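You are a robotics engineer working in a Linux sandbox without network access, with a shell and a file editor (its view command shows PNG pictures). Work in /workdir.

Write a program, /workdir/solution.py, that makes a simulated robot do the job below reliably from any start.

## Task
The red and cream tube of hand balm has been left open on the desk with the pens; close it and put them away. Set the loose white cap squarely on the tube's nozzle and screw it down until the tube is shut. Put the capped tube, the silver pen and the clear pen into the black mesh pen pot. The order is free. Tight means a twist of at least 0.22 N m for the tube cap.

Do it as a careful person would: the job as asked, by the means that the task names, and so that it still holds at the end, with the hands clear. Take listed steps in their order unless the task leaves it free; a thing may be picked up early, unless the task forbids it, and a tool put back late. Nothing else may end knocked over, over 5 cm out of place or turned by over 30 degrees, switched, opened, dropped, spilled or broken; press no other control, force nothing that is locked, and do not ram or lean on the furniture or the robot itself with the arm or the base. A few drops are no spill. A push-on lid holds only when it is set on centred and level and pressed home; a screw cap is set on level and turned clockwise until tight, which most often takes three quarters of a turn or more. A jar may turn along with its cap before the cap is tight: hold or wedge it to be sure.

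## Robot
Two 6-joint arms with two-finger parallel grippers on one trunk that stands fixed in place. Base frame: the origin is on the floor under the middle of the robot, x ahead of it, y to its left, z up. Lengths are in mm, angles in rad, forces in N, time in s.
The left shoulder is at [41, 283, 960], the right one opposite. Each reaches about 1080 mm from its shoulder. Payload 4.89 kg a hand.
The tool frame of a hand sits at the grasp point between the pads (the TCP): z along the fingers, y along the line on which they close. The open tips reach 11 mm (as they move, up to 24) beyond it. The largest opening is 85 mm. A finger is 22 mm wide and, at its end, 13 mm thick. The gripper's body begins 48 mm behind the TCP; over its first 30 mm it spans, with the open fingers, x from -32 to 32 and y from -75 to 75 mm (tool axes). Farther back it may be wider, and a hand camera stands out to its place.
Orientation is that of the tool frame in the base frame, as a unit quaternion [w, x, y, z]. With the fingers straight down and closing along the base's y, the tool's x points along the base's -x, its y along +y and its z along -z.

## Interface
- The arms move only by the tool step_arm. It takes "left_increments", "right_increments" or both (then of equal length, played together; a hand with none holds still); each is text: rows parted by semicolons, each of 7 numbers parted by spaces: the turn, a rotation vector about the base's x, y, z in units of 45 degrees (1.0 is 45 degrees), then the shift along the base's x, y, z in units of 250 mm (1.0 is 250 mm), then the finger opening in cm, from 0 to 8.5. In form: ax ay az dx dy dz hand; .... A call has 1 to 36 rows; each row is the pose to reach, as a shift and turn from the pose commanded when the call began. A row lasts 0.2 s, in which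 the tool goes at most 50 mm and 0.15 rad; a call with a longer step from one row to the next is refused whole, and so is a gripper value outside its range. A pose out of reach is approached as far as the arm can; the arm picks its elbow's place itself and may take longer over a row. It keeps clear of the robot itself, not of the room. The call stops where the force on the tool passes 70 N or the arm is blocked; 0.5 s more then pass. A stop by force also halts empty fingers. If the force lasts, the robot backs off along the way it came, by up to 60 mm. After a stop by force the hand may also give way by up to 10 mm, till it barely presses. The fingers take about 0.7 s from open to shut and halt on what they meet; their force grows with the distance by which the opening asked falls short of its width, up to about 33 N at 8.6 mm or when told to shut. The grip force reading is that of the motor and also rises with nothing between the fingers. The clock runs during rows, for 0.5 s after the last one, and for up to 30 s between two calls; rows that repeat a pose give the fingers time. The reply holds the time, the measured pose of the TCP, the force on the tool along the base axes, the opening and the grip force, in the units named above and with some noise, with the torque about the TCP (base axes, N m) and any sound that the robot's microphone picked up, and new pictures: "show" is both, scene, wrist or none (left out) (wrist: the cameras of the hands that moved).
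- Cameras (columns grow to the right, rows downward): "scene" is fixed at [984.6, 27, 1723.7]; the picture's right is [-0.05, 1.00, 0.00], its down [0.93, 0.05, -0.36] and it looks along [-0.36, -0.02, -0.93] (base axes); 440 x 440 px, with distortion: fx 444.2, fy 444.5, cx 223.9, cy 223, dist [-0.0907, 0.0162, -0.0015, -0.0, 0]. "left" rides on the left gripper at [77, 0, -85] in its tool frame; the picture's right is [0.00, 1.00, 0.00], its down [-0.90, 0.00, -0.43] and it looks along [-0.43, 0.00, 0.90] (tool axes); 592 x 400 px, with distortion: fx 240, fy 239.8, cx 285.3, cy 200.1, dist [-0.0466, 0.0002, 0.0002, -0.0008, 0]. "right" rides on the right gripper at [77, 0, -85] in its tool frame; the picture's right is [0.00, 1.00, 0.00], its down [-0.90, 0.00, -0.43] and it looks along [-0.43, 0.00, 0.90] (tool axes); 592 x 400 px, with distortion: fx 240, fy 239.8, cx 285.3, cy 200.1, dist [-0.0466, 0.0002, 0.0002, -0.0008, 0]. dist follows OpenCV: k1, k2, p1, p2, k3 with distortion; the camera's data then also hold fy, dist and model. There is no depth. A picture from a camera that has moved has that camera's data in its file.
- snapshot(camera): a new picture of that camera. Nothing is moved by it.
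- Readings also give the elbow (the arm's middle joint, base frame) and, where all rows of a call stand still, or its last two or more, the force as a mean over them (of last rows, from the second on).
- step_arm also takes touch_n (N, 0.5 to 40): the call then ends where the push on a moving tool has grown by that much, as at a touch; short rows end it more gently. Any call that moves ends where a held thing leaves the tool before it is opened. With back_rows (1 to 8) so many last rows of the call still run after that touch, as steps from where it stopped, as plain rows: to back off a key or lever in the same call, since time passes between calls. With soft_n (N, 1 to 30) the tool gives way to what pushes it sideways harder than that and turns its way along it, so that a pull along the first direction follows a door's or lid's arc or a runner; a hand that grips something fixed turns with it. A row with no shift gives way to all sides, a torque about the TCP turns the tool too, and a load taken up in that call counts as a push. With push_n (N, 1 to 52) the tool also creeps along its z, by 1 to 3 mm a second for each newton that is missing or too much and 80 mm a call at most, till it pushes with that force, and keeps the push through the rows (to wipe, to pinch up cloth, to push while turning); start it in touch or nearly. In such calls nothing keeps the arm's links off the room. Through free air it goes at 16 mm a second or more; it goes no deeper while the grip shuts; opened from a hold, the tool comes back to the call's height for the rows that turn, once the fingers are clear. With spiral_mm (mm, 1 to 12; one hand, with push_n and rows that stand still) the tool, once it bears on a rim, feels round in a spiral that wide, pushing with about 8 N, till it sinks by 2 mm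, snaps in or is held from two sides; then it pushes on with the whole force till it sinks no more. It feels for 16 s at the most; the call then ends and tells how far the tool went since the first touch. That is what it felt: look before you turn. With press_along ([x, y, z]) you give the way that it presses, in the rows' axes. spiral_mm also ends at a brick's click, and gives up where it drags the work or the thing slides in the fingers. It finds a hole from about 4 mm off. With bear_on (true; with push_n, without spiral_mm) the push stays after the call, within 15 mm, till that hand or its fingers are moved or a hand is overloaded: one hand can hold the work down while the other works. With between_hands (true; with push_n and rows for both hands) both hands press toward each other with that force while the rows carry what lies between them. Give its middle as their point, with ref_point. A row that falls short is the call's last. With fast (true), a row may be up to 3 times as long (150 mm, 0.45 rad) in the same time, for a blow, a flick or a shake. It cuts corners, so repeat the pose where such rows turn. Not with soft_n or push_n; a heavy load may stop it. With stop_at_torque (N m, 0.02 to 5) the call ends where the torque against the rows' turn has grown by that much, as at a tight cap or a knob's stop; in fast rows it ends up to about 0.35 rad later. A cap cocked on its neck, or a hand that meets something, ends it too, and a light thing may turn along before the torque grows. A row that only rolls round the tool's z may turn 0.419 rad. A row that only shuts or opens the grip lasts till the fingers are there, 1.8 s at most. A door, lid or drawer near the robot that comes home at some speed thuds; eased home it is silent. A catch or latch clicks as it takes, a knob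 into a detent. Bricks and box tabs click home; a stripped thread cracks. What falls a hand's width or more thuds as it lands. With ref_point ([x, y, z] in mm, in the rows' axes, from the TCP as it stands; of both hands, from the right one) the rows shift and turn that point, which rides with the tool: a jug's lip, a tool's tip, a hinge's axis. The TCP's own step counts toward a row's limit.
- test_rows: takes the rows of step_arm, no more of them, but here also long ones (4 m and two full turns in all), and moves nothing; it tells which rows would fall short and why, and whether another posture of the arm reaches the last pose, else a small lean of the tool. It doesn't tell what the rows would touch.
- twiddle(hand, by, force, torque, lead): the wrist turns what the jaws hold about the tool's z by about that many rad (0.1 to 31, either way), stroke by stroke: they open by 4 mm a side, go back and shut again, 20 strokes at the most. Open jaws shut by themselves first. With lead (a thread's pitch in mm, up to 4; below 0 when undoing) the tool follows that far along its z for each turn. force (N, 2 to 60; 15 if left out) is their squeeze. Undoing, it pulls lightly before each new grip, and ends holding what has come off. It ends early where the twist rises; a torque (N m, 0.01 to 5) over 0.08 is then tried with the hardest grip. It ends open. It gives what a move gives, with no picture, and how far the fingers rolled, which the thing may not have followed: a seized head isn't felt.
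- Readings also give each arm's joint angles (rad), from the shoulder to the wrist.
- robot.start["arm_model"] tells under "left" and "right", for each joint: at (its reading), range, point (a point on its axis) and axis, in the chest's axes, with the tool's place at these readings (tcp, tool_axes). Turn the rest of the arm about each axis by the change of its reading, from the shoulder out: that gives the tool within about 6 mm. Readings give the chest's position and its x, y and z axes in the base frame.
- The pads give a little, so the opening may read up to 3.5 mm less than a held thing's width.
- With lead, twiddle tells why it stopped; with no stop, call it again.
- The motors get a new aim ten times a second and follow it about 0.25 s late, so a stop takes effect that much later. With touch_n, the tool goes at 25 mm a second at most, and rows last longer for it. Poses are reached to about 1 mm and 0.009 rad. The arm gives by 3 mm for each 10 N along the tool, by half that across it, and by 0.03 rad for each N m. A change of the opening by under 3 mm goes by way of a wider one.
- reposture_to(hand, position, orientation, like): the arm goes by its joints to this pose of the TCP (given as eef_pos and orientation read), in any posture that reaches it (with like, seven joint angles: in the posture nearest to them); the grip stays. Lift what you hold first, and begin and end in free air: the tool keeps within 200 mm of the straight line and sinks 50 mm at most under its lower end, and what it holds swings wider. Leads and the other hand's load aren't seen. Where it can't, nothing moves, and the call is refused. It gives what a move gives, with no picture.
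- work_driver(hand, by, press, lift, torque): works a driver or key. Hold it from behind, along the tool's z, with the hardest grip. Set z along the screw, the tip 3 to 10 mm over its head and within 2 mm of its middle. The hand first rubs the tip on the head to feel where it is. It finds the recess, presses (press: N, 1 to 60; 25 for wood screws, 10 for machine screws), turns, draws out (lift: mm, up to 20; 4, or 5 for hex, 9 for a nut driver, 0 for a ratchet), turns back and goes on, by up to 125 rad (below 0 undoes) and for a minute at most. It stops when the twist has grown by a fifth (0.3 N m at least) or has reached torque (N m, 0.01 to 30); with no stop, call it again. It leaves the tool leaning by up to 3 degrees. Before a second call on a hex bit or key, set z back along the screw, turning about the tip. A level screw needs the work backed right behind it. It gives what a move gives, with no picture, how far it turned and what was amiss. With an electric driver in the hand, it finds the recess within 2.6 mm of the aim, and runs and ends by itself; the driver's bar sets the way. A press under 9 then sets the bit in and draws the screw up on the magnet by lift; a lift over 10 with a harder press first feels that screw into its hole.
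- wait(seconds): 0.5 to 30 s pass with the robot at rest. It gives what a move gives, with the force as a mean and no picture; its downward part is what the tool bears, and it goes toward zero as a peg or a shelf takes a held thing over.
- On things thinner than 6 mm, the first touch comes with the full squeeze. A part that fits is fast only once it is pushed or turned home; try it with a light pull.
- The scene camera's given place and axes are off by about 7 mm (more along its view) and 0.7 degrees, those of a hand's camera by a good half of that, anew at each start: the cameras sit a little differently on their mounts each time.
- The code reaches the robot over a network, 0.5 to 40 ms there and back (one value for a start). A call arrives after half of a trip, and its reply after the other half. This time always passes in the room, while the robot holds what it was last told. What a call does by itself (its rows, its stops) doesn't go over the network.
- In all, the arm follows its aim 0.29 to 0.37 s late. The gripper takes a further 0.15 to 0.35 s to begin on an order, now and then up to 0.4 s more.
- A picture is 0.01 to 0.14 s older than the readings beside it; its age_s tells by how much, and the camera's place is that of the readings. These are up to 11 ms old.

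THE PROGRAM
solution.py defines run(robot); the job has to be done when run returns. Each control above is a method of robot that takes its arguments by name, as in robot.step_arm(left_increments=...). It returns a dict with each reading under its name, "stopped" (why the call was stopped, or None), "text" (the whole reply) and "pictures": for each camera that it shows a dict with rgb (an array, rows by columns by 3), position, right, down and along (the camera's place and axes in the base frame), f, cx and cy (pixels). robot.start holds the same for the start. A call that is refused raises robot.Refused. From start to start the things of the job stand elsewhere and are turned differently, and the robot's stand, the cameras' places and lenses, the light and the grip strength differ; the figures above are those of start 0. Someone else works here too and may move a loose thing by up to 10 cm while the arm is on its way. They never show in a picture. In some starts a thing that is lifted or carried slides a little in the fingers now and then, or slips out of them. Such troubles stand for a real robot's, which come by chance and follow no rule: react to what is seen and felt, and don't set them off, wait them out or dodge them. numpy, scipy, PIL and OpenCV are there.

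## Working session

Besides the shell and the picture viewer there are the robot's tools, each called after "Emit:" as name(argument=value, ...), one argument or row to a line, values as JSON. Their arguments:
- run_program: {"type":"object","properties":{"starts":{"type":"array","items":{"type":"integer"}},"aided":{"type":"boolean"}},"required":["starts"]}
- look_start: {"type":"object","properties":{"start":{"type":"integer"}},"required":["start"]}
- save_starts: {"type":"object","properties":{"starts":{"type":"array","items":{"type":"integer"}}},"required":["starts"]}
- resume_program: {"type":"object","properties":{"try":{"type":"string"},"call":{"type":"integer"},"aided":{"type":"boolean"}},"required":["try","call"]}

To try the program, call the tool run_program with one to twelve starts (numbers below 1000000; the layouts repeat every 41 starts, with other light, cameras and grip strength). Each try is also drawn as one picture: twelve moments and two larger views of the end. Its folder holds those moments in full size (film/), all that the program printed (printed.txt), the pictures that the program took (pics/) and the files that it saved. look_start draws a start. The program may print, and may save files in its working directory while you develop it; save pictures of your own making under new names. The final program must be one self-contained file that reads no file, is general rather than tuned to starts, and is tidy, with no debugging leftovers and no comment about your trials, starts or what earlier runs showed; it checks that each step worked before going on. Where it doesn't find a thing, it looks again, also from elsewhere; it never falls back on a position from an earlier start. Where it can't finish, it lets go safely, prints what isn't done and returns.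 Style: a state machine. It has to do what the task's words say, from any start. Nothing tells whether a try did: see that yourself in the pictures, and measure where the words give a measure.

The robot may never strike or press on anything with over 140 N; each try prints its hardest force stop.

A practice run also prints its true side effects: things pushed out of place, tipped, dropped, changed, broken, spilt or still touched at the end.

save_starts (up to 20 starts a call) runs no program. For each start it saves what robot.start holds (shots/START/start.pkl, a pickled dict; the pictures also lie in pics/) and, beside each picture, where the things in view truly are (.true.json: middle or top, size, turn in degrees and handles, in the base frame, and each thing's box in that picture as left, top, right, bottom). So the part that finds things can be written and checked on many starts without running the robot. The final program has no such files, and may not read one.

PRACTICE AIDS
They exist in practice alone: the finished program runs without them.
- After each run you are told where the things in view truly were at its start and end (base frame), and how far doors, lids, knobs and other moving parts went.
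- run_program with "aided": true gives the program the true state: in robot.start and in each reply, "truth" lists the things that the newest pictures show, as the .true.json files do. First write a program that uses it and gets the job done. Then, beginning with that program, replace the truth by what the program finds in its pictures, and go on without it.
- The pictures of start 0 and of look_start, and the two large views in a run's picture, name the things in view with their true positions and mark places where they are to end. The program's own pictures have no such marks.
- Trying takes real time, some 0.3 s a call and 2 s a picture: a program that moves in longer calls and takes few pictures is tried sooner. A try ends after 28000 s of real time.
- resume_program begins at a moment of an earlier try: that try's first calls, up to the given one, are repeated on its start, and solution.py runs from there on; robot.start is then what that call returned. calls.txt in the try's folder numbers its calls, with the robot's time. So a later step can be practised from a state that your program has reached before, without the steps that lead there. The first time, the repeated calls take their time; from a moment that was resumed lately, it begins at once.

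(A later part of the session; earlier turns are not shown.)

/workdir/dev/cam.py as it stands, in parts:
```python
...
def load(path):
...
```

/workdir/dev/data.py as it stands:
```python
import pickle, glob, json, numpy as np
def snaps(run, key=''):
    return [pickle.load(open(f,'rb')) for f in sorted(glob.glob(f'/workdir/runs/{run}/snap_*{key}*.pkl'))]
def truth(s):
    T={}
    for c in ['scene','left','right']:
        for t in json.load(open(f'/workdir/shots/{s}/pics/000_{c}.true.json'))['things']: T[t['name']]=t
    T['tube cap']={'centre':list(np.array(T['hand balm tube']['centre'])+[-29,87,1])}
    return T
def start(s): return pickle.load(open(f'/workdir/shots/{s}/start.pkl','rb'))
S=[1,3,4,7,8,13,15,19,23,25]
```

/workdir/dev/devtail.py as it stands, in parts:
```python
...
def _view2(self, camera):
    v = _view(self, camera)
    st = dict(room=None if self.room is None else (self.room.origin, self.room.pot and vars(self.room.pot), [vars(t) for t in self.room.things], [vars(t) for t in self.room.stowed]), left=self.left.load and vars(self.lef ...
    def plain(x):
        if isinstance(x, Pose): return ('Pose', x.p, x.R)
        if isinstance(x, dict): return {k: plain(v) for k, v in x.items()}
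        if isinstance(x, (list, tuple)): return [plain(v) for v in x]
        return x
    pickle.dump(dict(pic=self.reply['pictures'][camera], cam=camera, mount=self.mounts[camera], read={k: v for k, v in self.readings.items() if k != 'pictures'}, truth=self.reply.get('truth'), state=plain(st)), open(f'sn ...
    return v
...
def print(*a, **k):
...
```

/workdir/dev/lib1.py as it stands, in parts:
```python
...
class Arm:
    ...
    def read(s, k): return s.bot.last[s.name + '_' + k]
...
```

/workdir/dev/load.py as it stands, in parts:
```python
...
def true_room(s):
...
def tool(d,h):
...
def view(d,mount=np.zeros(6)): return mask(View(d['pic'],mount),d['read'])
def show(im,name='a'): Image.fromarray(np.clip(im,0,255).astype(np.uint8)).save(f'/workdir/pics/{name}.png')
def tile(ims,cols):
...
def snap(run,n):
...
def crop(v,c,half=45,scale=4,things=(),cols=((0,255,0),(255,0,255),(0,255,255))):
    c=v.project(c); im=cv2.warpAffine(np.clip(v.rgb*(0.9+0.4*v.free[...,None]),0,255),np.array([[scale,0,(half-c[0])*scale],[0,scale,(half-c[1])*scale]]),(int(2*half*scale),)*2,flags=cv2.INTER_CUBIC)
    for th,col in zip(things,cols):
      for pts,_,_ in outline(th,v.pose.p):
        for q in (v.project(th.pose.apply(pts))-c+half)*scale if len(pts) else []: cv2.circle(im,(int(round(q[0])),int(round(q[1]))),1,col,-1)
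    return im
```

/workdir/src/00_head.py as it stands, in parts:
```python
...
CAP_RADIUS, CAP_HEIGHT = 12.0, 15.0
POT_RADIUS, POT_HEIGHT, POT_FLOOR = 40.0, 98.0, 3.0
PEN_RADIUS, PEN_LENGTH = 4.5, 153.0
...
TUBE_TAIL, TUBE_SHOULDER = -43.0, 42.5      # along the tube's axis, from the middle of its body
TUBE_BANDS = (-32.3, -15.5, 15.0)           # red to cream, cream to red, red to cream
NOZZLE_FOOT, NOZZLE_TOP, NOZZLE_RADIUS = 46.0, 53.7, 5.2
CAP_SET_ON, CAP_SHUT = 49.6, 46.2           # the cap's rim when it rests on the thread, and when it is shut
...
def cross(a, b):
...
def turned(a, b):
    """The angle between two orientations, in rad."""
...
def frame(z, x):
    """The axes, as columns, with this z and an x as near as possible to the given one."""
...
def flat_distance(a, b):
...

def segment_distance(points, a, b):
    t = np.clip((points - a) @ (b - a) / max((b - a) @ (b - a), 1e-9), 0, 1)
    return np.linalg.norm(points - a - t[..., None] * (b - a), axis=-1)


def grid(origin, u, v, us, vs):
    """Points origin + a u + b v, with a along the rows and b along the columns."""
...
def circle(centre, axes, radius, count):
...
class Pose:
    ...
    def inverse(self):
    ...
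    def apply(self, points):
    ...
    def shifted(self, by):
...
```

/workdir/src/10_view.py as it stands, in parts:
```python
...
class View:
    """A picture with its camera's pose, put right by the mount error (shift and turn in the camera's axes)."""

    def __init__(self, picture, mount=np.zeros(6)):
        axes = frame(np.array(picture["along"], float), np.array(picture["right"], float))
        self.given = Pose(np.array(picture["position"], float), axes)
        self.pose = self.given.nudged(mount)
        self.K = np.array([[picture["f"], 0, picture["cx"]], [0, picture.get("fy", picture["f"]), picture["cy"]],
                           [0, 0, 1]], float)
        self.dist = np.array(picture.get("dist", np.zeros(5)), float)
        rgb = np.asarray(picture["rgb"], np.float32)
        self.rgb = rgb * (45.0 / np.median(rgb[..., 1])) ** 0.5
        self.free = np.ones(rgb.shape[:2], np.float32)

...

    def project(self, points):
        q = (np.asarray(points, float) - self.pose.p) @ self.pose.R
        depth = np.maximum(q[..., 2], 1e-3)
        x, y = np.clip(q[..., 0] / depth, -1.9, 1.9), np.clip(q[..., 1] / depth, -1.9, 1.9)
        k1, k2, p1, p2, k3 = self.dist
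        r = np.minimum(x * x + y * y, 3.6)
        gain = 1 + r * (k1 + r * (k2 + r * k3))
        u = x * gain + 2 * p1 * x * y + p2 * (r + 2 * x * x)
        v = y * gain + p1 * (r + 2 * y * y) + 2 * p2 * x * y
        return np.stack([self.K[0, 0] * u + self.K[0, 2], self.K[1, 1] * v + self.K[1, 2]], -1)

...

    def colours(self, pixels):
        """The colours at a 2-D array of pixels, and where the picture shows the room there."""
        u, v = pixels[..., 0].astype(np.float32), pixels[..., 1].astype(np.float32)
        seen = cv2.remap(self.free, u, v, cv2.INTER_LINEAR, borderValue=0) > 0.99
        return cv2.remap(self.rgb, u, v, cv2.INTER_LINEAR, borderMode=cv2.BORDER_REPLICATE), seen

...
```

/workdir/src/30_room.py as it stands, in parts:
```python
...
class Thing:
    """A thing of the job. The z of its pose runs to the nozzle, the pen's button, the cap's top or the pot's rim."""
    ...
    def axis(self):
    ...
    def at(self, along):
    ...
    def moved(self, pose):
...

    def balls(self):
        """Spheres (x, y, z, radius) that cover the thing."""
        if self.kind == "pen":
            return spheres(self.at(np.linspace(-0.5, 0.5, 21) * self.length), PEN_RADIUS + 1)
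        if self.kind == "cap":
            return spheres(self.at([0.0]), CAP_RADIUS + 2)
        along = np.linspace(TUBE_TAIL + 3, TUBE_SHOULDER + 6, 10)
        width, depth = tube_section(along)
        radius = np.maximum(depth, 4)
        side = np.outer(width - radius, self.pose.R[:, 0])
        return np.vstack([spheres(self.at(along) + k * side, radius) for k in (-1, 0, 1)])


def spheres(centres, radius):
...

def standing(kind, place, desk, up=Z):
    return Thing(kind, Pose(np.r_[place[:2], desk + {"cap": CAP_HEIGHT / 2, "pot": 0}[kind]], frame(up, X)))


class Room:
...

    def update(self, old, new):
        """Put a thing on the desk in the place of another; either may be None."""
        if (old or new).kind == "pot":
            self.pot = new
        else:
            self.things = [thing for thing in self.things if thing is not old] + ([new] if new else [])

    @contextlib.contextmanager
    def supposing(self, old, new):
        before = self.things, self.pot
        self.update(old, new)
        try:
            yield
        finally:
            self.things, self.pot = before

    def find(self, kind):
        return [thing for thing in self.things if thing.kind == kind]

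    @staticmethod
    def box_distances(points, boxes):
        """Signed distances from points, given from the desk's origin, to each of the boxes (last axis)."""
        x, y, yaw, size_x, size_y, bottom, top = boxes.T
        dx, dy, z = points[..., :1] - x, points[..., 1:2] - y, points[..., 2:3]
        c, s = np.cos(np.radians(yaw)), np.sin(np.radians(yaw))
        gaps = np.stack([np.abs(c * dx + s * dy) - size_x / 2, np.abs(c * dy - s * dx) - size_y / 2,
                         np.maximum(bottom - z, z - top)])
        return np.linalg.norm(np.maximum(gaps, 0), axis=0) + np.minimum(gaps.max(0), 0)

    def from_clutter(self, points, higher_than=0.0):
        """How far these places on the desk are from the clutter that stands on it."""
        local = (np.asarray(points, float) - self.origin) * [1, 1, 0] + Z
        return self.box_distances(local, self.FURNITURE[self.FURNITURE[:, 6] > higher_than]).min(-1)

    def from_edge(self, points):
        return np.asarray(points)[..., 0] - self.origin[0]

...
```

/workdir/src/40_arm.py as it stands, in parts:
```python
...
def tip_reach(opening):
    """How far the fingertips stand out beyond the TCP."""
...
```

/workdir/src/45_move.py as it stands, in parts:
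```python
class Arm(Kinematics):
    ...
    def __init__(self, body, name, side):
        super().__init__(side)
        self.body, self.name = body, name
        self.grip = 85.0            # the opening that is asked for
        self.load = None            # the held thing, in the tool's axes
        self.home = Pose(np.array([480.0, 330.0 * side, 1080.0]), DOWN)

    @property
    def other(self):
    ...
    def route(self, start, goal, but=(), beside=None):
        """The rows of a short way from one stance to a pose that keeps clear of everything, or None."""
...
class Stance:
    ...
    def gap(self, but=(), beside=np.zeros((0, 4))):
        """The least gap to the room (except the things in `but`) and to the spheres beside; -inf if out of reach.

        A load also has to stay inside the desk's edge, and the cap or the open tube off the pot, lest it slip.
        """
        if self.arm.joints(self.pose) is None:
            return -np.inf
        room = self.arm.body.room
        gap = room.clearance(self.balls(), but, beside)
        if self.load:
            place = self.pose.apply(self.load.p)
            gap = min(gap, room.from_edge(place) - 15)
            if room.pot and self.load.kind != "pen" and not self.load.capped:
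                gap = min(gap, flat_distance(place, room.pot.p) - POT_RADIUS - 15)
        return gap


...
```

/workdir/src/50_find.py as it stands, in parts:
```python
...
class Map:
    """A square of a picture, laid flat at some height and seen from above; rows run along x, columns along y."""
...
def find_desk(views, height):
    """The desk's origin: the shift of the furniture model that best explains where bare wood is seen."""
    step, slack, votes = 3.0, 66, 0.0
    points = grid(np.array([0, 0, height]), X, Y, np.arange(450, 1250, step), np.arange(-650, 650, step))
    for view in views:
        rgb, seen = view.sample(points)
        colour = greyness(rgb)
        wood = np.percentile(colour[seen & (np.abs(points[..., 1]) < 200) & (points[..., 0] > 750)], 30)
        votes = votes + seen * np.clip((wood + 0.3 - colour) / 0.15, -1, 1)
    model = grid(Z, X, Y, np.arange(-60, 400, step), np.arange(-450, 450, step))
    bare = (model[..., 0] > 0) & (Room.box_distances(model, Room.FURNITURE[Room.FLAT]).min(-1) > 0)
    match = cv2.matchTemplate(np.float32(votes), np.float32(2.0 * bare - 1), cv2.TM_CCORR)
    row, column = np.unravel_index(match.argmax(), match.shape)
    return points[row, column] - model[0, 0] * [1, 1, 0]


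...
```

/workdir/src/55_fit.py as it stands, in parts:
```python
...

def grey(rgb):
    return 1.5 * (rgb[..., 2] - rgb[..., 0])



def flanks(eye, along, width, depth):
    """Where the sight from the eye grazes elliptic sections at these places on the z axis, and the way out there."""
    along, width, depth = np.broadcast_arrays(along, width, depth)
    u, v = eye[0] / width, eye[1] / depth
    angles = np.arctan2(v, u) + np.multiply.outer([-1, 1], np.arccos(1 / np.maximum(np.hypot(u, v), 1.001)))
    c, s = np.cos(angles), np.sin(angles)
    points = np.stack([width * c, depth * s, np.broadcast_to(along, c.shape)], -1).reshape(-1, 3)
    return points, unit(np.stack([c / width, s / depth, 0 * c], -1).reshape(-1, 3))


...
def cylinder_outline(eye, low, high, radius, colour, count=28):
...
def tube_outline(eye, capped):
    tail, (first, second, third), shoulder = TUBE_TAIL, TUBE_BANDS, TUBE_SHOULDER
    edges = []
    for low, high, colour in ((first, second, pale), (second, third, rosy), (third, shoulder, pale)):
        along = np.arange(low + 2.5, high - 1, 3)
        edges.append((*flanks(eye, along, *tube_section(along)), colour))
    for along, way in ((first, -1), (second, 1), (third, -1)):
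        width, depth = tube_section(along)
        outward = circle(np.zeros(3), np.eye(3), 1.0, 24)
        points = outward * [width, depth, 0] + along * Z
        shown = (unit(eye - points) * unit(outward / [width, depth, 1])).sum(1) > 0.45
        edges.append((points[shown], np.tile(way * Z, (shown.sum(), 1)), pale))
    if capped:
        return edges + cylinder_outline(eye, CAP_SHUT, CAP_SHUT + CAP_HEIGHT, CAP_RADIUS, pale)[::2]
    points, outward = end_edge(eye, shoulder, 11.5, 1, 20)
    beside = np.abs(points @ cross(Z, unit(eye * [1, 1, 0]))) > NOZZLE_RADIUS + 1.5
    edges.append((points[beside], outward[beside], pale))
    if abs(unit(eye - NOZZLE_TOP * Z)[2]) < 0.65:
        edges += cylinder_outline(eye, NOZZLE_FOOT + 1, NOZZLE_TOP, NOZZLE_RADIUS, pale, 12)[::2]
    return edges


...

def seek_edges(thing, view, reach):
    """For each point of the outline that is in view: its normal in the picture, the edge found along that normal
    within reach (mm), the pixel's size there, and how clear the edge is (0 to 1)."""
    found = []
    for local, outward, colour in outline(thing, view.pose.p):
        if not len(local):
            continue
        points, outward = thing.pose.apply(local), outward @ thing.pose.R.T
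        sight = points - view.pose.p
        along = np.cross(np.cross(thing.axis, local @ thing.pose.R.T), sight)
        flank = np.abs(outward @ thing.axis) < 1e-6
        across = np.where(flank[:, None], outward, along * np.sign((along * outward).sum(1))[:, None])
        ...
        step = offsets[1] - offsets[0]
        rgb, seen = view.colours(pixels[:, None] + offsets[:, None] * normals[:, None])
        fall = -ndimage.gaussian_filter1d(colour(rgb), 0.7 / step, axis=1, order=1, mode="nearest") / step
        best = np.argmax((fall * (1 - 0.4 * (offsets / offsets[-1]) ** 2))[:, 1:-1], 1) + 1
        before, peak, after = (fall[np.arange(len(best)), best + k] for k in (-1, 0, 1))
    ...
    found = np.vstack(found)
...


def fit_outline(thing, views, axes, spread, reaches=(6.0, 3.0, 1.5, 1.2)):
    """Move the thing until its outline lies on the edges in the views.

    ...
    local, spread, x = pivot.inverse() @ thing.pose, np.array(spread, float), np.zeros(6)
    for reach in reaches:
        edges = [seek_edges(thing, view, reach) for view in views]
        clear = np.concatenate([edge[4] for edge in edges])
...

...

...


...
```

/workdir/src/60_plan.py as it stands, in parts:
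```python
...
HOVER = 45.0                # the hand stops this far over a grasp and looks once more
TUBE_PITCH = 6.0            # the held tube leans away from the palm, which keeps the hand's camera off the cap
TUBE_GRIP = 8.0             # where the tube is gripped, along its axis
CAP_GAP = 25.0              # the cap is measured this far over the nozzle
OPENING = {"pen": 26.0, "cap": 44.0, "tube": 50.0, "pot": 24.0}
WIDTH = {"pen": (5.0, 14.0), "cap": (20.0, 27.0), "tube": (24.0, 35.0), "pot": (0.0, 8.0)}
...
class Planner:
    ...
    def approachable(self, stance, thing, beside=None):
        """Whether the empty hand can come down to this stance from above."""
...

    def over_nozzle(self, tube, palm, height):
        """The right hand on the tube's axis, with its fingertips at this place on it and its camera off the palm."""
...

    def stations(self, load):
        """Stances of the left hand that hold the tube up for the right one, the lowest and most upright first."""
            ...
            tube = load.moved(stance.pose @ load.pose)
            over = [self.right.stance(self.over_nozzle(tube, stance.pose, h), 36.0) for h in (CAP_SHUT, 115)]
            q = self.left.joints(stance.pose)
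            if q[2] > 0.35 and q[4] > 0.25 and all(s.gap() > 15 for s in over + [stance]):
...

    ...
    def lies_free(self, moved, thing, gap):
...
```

View /workdir/pics/a.png

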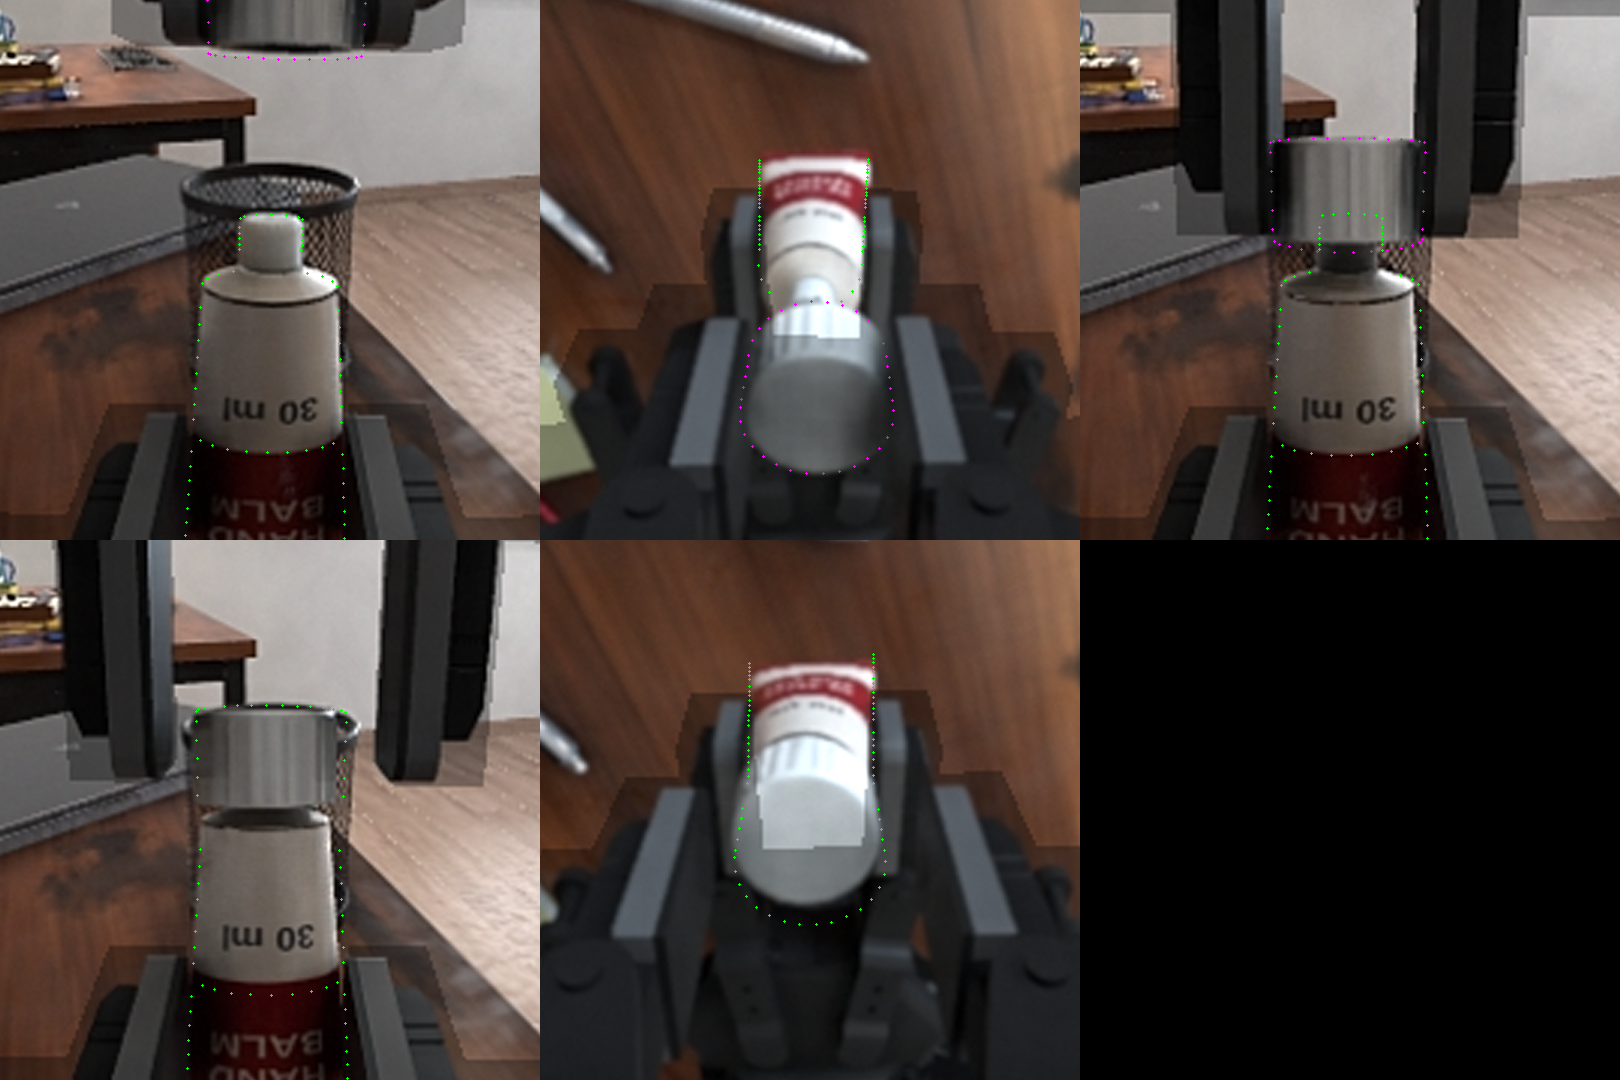

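```bash
cd /workdir/dev; sed -n 78,104p ../runs/013_start0/calls.txt | cut -c1-200; cat > t20.py <<'EOF'
from load import *
R='013_start0'
for n in (64,82,83,93,99,100):
    d=snap(R,n); T={t['name']:t for t in d['truth']}
    L=tool(d,'left'); Rr=tool(d,'right')
    print(n,d['read'].get('strokes'),d['read'].get('fingers rolled'),d['read']['left_gripper_width'],d['read']['left_grasp_force'],'tube in L',L.inverse().apply(T['hand balm tube']['centre']),T['hand balm tube']['tilt'],'cap in R',Rr.inverse().apply(T['tube cap']['centre']) if 'tube cap' in T else None, 'cap in L',L.inverse().apply(T['tube cap']['centre']) if 'tube cap' in T else None,d['read']['right_joint angles'])
EOF
python3 t20.py; ls ../runs
```

```text
78 143.6 s step_arm
79 145.7 s step_arm
80 150.0 s step_arm
81 151.5 s step_arm
82 151.5 s snapshot
83 151.6 s snapshot
84 153.4 s step_arm
85 154.7 s step_arm
86 155.9 s step_arm
87 159.8 s step_arm
88 161.1 s step_arm
89 162.3 s step_arm
90 163.6 s step_arm
91 164.8 s step_arm
92 168.1 s step_arm
93 168.1 s snapshot
94 188.2 s twiddle
95 213.4 s twiddle
96 218.3 s step_arm
97 219.6 s step_arm
98 220.8 s step_arm
99 220.8 s snapshot
100 220.9 s snapshot
101 222.6 s step_arm
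102 223.8 s step_arm
103 225.1 s step_arm
104 226.9 s step_arm
64 None None 29.2 32.9 tube in L [-8.56 -0.33 20.07] 82 cap in R [-249.58  507.8   318.  ] cap in L [-50.91  70.28  54.64] [-0.105, -0.185, 0.0, 1.897, 1.707, 1.573, -0.101]
82 None None 29.2 32.6 tube in L [-8.32 -0.17 19.43] 6 cap in R [-0.4  -0.05 17.26] cap in L [76.76  2.97 35.75] [0.408, 0.909, 0.0, 0.771, 1.798, 1.473, -0.862]
83 None None 29.2 32.6 tube in L [-8.32 -0.17 19.43] 6 cap in R [-0.4  -0.05 17.26] cap in L [76.76  2.97 35.75] [0.408, 0.909, 0.0, 0.771, 1.798, 1.473, -0.862]
93 None None 29.2 32.6 tube in L [-8.92 -0.   19.9 ] 8 cap in R [-0.38  0.36 16.87] cap in L [49.12  0.44 28.18] [0.384, 0.901, 0.0, 0.894, 1.969, 1.374, -0.871]
99 3 2.356 29.2 33.0 tube in L [-8.72 -0.   19.9 ] 14 cap in R [ 4.44 -1.47 20.99] cap in L [43.34 -0.06 33.28] [0.412, 0.956, 0.0, 0.757, 1.817, 1.468, -0.855]
100 3 2.356 29.2 33.0 tube in L [-8.72 -0.   19.9 ] 14 cap in R [ 4.44 -1.47 20.99] cap in L [43.34 -0.06 33.28] [0.412, 0.956, 0.0, 0.757, 1.817, 1.468, -0.855]
003_start0
004_start0
005_start0
006_start0
007_start0
008_start0
009_start0
010_start0
011_start0
012_start1
012_start13
012_start15
012_start19
012_start23
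012_start25
012_start3
012_start4
012_start7
012_start8
013_start0
```

```bash
cd /workdir/dev; cat t17.py; cat > t21.py <<'EOF'
from load import *
ims=[]
for s in range(30):
    R=true_room(s); st=start(s); v=View(st['pictures']['scene'])
    m=Map(v,R.origin+[190,20,0],290,2.2); im=np.clip(m.rgb*1.3,0,255)[::-1,::-1].copy()
    cv2.putText(im,f'{s} {R.origin[0]:.0f},{R.origin[1]:.0f}',(3,14),0,0.5,(255,255,0),1)
    ims.append(im[30:-30])
show(tile(ims,6))
EOF
python3 t21.py
```

```text
from load import *
for s in map(int,sys.argv[1:]):
    b=fake_body(s); P=Planner(b); room=b.room; tube,cap,*pens=room.things; t=time.time()
    g=P.tube_grasp(tube); msg=[f'{s}: tube {P.approachable(g,tube)}']
    if not P.cap_grasps(cap):
        r=P.shifting(cap,P.cap_grasps)
        cap2=r[1].load.moved(r[1].pose@r[1].load.pose); room.things[1]=cap2; cap=cap2; msg.append(f'cap {r[0].arm.name} -> {(cap2.p-room.origin)[:2]}')
    room.things=room.things[1:]; c=P.capping(cap,g.load); msg.append(f'wait {(c[0].pose.p-c[2].pose.p)[:2]} cap {cap.p[:2]}'); c=c[2:]
    msg.append(f'station {ps(c[0].pose)} ({time.time()-t:.0f}s)'); t=time.time()
    tb=g.load.moved(c[0].pose@g.load.pose); tb.capped=True; H=P.over_nozzle(tb,c[0].pose,53); load=tb.moved(H.inverse()@tb.pose); room.things=pens
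    r=P.stowing(b.right,load); msg.append(f'stow {ps(r[0].pose)} {r[1]}'); room.stowed.append(load.moved(r[0].pose@load.pose))
    for pen in pens:
        t=time.time(); lk=next(P.lookouts(pen.p,230,pen.at([-85,0,85])),None); g=P.pen_grasp(pen); m='look '+(f'{lk.arm.name} {angle_between(lk.pose.R@unit([-.17,0,1]),-Z):.0f}' if lk else 'NONE')
        if not g:
            r=P.shifting(pen,P.pen_grasp)
            if not r: msg.append(m+' NO SHIFT'); continue
            p2=r[1].load.moved(r[1].pose@r[1].load.pose); room.things=[p2 if t_ is pen else t_ for t_ in room.things]; m+=f' shift {r[0].arm.name} {flat_distance(p2.p,pen.p):.0f}mm {angle_between(p2.axis,pen.axis):.0f}deg'; pen=p2; g=P.pen_grasp(pen)
        r=P.stowing(g.arm,g.load); room.things=[t_ for t_ in room.things if t_ is not pen]; room.stowed.append(g.load.moved(r[0].pose@g.load.pose))
        msg.append(f'\n    {m} take {g.arm.name} tilt {angle_between(g.pose.z,-Z):.0f} stow {ps(r[0].pose)} lean {bearing(room.stowed[-1].axis):.0f} {r[1]} ({time.time()-t:.0f}s)')
    print(' '.join(msg),flush=True)
```

View /workdir/pics/a.png

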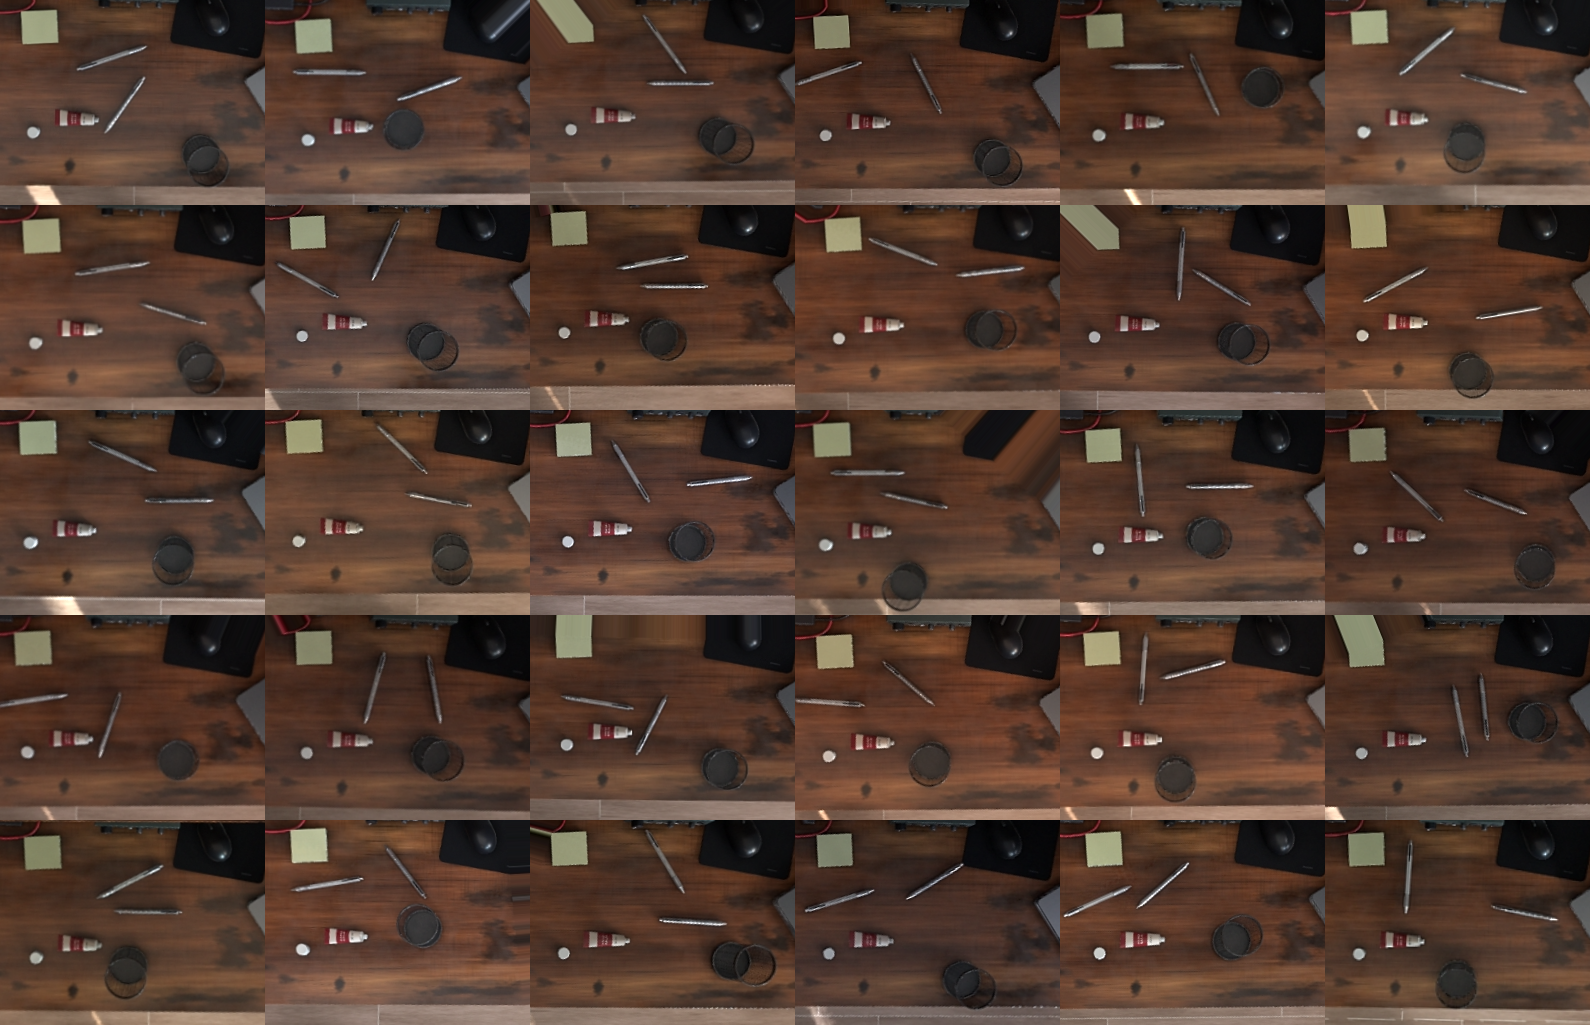

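```bash
cd /workdir; python3 - <<'EOF'
import re
def sub(path, old, new, count=1):
    s=open(path).read()
    assert s.count(old)>=1, (path, old)
    if count==1: assert s.count(old)==1, (path, old, s.count(old))
    open(path,'w').write(s.replace(old,new))
open('dev/ed.py','w').write('''def sub(path, old, new):
    path='/workdir/src/'+path; s=open(path).read()
    assert s.count(old)==1, (path, old, s.count(old))
    open(path,'w').write(s.replace(old,new))
def between(path, a, b, new):
    """replace from the start of a up to (not including) b"""
    path='/workdir/src/'+path; s=open(path).read()
    assert s.count(a)==1, (path, a, s.count(a))
    i=s.index(a); j=s.index(b,i+len(a)) if b else len(s)
    open(path,'w').write(s[:i]+new+s[j:])
''')
EOF
cd dev; python3 - <<'EOF'
from ed import *
sub('00_head.py','''def segment_distance(points, a, b):
    t = np.clip((points - a) @ (b - a) / max((b - a) @ (b - a), 1e-9), 0, 1)
    return np.linalg.norm(points - a - t[..., None] * (b - a), axis=-1)


''','')
sub('10_view.py','''    """A picture with its camera's pose, put right by the mount error (shift and turn in the camera's axes)."""
''','''    """A picture with its camera's pose, put right by the mount error (shift and turn in the camera's axes)."""
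    FAR = 5000.0
''')
between('10_view.py','        self.free = np.ones','    def project','''        self.cover = np.full(rgb.shape[:2], 2 * self.FAR, np.float32)       # the depth of what blocks the view

    def hide(self, solids=(), balls=()):
        """Mark what is covered by convex solids, given by their corners, and by spheres."""
        discs = [circle(ball[:3], frame(ball[:3] - self.pose.p, self.pose.R[:, 0]), ball[3], 12) for ball in balls]
        for corners in [*solids, *discs]:
            depth = self.depth(corners).min()
            if depth > 10:
                hull = cv2.convexHull(np.int32(np.round(self.project(corners))))
                self.cover = np.minimum(self.cover, cv2.fillConvexPoly(self.cover.copy(), hull, depth))

    def depth(self, points):
        return (points - self.pose.p) @ self.pose.z

''')
between('10_view.py','    def colours(self','        return cv2.remap(self.rgb','''    def colours(self, pixels, depth=FAR):
        """The colours at a 2-D array of pixels, and where the view is free down to that depth."""
        u, v = pixels[..., 0].astype(np.float32), pixels[..., 1].astype(np.float32)
        seen = cv2.remap(self.cover, u, v, cv2.INTER_NEAREST, borderValue=0) > depth
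''')
sub('50_find.py','step, slack, votes = 3.0, 66, 0.0','step, votes = 3.0, 0.0')

# outlines
between('55_fit.py','def grey(rgb)','def flanks','''def grey(rgb):
    return 1.5 * (rgb[..., 2] - rgb[..., 0])


''')
sub('55_fit.py','''    for along, way in ((first, -1), (second, 1), (third, -1)):''','''    for along, way in ((first, -1), (second, 1), (third, -1), (TUBE_LINE, 1)):''')
sub('55_fit.py','''        return edges + cylinder_outline(eye, CAP_SHUT, CAP_SHUT + CAP_HEIGHT, CAP_RADIUS, pale)[::2]
''','''        return edges
''')
sub('00_head.py','''NOZZLE_FOOT, NOZZLE_TOP''','''TUBE_LINE = 41.0                            # a dark line under the shoulder
NOZZLE_FOOT, NOZZLE_TOP''')
sub('55_fit.py','''def seek_edges(thing, view, reach):
    """For each point of the outline that is in view: its normal in the picture, the edge found along that normal
    within reach (mm), the pixel's size there, and how clear the edge is (0 to 1)."""''','''def seek_edges(thing, view, reach, aloft):
    """For each point of the outline that is in view: its normal in the picture, the edge found along that normal
    within reach (mm), the pixel's size there, and how clear the edge is (0 to 1).

    A thing aloft has an unknown background, which may be lighter than the thing or darker.
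    """''')
sub('55_fit.py','''        rgb, seen = view.colours(pixels[:, None] + offsets[:, None] * normals[:, None])
        fall = -ndimage.gaussian_filter1d(colour(rgb), 0.7 / step, axis=1, order=1, mode="nearest") / step
''','''        rgb, seen = view.colours(pixels[:, None] + offsets[:, None] * normals[:, None], view.depth(points)[:, None])
        fall = -ndimage.gaussian_filter1d(colour(rgb), 0.7 / step, axis=1, order=1, mode="nearest") / step
        if aloft:
            fall = np.maximum(fall, -0.5 * fall)
''')
sub('55_fit.py','def fit_outline(thing, views, axes, spread, reaches=(6.0, 3.0, 1.5, 1.2)):','def fit_outline(thing, views, axes, spread, aloft=False):')
sub('55_fit.py','''    for reach in reaches:
        edges = [seek_edges(thing, view, reach) for view in views]''','''    for reach in (6.0, 3.0, 1.5, 1.2):
        edges = [seek_edges(thing, view, reach, aloft) for view in views]''')

# room
between('30_room.py','    def balls(self):','        along = np.linspace(TUBE_TAIL','''    def balls(self):
        """Spheres (x, y, z, radius) that cover the thing."""
        if self.kind == "pen":
            return spheres(self.at(np.linspace(-0.5, 0.5, 21) * self.length), PEN_RADIUS + 1)
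        if self.kind == "cap":
            return spheres(self.at([0.0]), CAP_RADIUS + 2)
        if self.kind == "pot":
            wall = [circle(self.at(h), self.pose.R, POT_RADIUS - 6, 16) for h in np.linspace(8, POT_HEIGHT - 6, 7)]
            return spheres(np.vstack(wall), 8.0)
''')
sub('30_room.py','''def standing(kind''','''def cap_on(tube):
    """The cap as it sits on the shut tube."""
    return Thing("cap", tube.pose.shifted((CAP_SHUT + CAP_HEIGHT / 2) * tube.axis))


def rim_height(cap, tube):
    """Where the cap's rim is on the tube's axis."""
    return (cap.at(-CAP_HEIGHT / 2) - tube.p) @ tube.axis


def standing(kind''')
between('30_room.py','    def update(self','    def find(self','''    def update(self, old, new):
        """Put a thing on the desk in the place of another; either may be None. The pot takes along what is in it."""
        if (old or new).kind != "pot":
            self.things = [thing for thing in self.things if thing is not old] + ([new] if new else [])
        elif new:
            self.stowed = [thing.moved(thing.pose.shifted(new.p - self.pot.p)) for thing in self.stowed]
            self.pot = new

    @contextlib.contextmanager
    def supposing(self, old, new):
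        before = self.things, self.stowed, self.pot
        self.update(old, new)
        try:
            yield
        finally:
            self.things, self.stowed, self.pot = before

''')
sub('30_room.py','''    @staticmethod
    def box_distances''','''    def missing(self):
        """The kinds of things that are not all accounted for."""
        kinds = [thing.kind for thing in self.things + self.stowed]
        kinds += ["cap"] * any(thing.capped for thing in self.things + self.stowed)
        return [kind for kind, count in (("tube", 1), ("cap", 1), ("pen", 2)) if kinds.count(kind) < count]

    def pot_hull(self):
        """Corners of a solid that covers the pot and whatever may stick out of it."""
        rings = [(0, POT_RADIUS), (POT_HEIGHT, POT_RADIUS + 2)]
        rings += [(PEN_LENGTH + 8, POT_RADIUS + 25)] * any(thing.kind == "pen" for thing in self.stowed)
        return np.vstack([circle(self.pot.at(height), np.eye(3), radius, 16) for height, radius in rings])

    @staticmethod
    def box_distances''')
sub('45_move.py','''            if room.pot and self.load.kind != "pen" and not self.load.capped:''','''            if self.load.kind in ("cap", "tube") and not self.load.capped:''')

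# planner
sub('60_plan.py','''TUBE_GRIP = 8.0             # where the tube is gripped, along its axis
CAP_GAP = 25.0              # the cap is measured this far over the nozzle
''','''TUBE_GRIP = 16.0            # where the tube is gripped, along its axis
SIDE_LOOK = 95.0            # where on that axis the right fingertips are while their camera looks at the tube
''')
between('60_plan.py','    def over_nozzle','    def stations','''    @staticmethod
    def over_nozzle(tube, palm, height, sideways=False):
        """The right hand on the tube's axis, with its fingertips at this place on it.

        Its camera is opposite the left palm, or else looks at the tube from the robot's side.
        """
        axes = frame(-tube.axis, cross(palm.z, Z) if sideways else palm.z)
        return Pose(tube.at(height + tip_reach(2 * CAP_RADIUS)), axes)

''')
sub('60_plan.py','''            over = [self.right.stance(self.over_nozzle(tube, stance.pose, h), 36.0) for h in (CAP_SHUT, 115)]
''','''            over = [self.right.stance(self.over_nozzle(tube, stance.pose, *where), 36.0)
                    for where in ((CAP_SHUT, False), (SIDE_LOOK + 15, True))]
''')
sub('60_plan.py','''    @staticmethod
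    def relaid(''','''    def laying(self, arm):
        """A stance in which the hand can put its load down on a free part of the desk, or None."""
        room, held = self.room, arm.held
        places = [room.origin + [x, y, 0] for x in range(70, 300, 30) for y in range(-200, 330, 30)]
        options = []
        for place, yaw in itertools.product(places, range(-180, 180, 30)):
            pose = self.relaid(arm.rest, place, yaw).pose @ arm.load.pose.inverse()
            cost = flat_distance(place, held.p) + 40 * turned(pose.R, arm.pose.R) + 1.5 * max(0, 130 - room.from_edge(place))
            options.append((cost, place, yaw, pose))
        for _, place, yaw, pose in sorted(options, key=lambda option: option[0]):
            stance = arm.stance(pose, OPENING[held.kind], arm.load)
            if self.lies_free(self.relaid(arm.rest, place, yaw), None, 30) \\
                    and self.approachable(stance, None, arm.other.stance()) \\
                    and arm.route(arm.stance(), pose.shifted(HOVER * Z)):
                return stance
        return None

    @staticmethod
    def relaid(''')
sub('45_move.py','''        self.load = None            # the held thing, in the tool's axes
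''','''        self.load = None            # the held thing, in the tool's axes
        self.rest = None            # that thing as it can be put down on the desk
''')
EOF
grep -n "free" /workdir/src/*.py | head; sed -i 's/v.free\[...,None\]/(v.cover>5000)[...,None]/' load.py t14.py
```

```text
/workdir/src/10_view.py:47:        """The colours at a 2-D array of pixels, and where the view is free down to that depth."""
/workdir/src/50_find.py:69:    free = np.ones(top.seen.shape, np.uint8)
/workdir/src/50_find.py:73:            cv2.circle(free, (int(column), int(row)), round((radius + gap) / top.step), 0, -1)
/workdir/src/50_find.py:74:    return free > 0
/workdir/src/60_plan.py:49:        """Stances from which a free hand's camera looks down on a point and sees the targets past the pot."""
/workdir/src/60_plan.py:193:            if self.approachable(stance, thing) and (held is thing or self.lies_free(held, thing, 0)):
/workdir/src/60_plan.py:196:    def lies_free(self, moved, thing, gap):
/workdir/src/60_plan.py:226:        """A stance in which the hand can put its load down on a free part of the desk, or None."""
/workdir/src/60_plan.py:236:            if self.lies_free(self.relaid(arm.rest, place, yaw), None, 30) \
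/workdir/src/60_plan.py:249:        """Whether the thing would lie free there and be as wanted, even if it came to rest a little off."""
```

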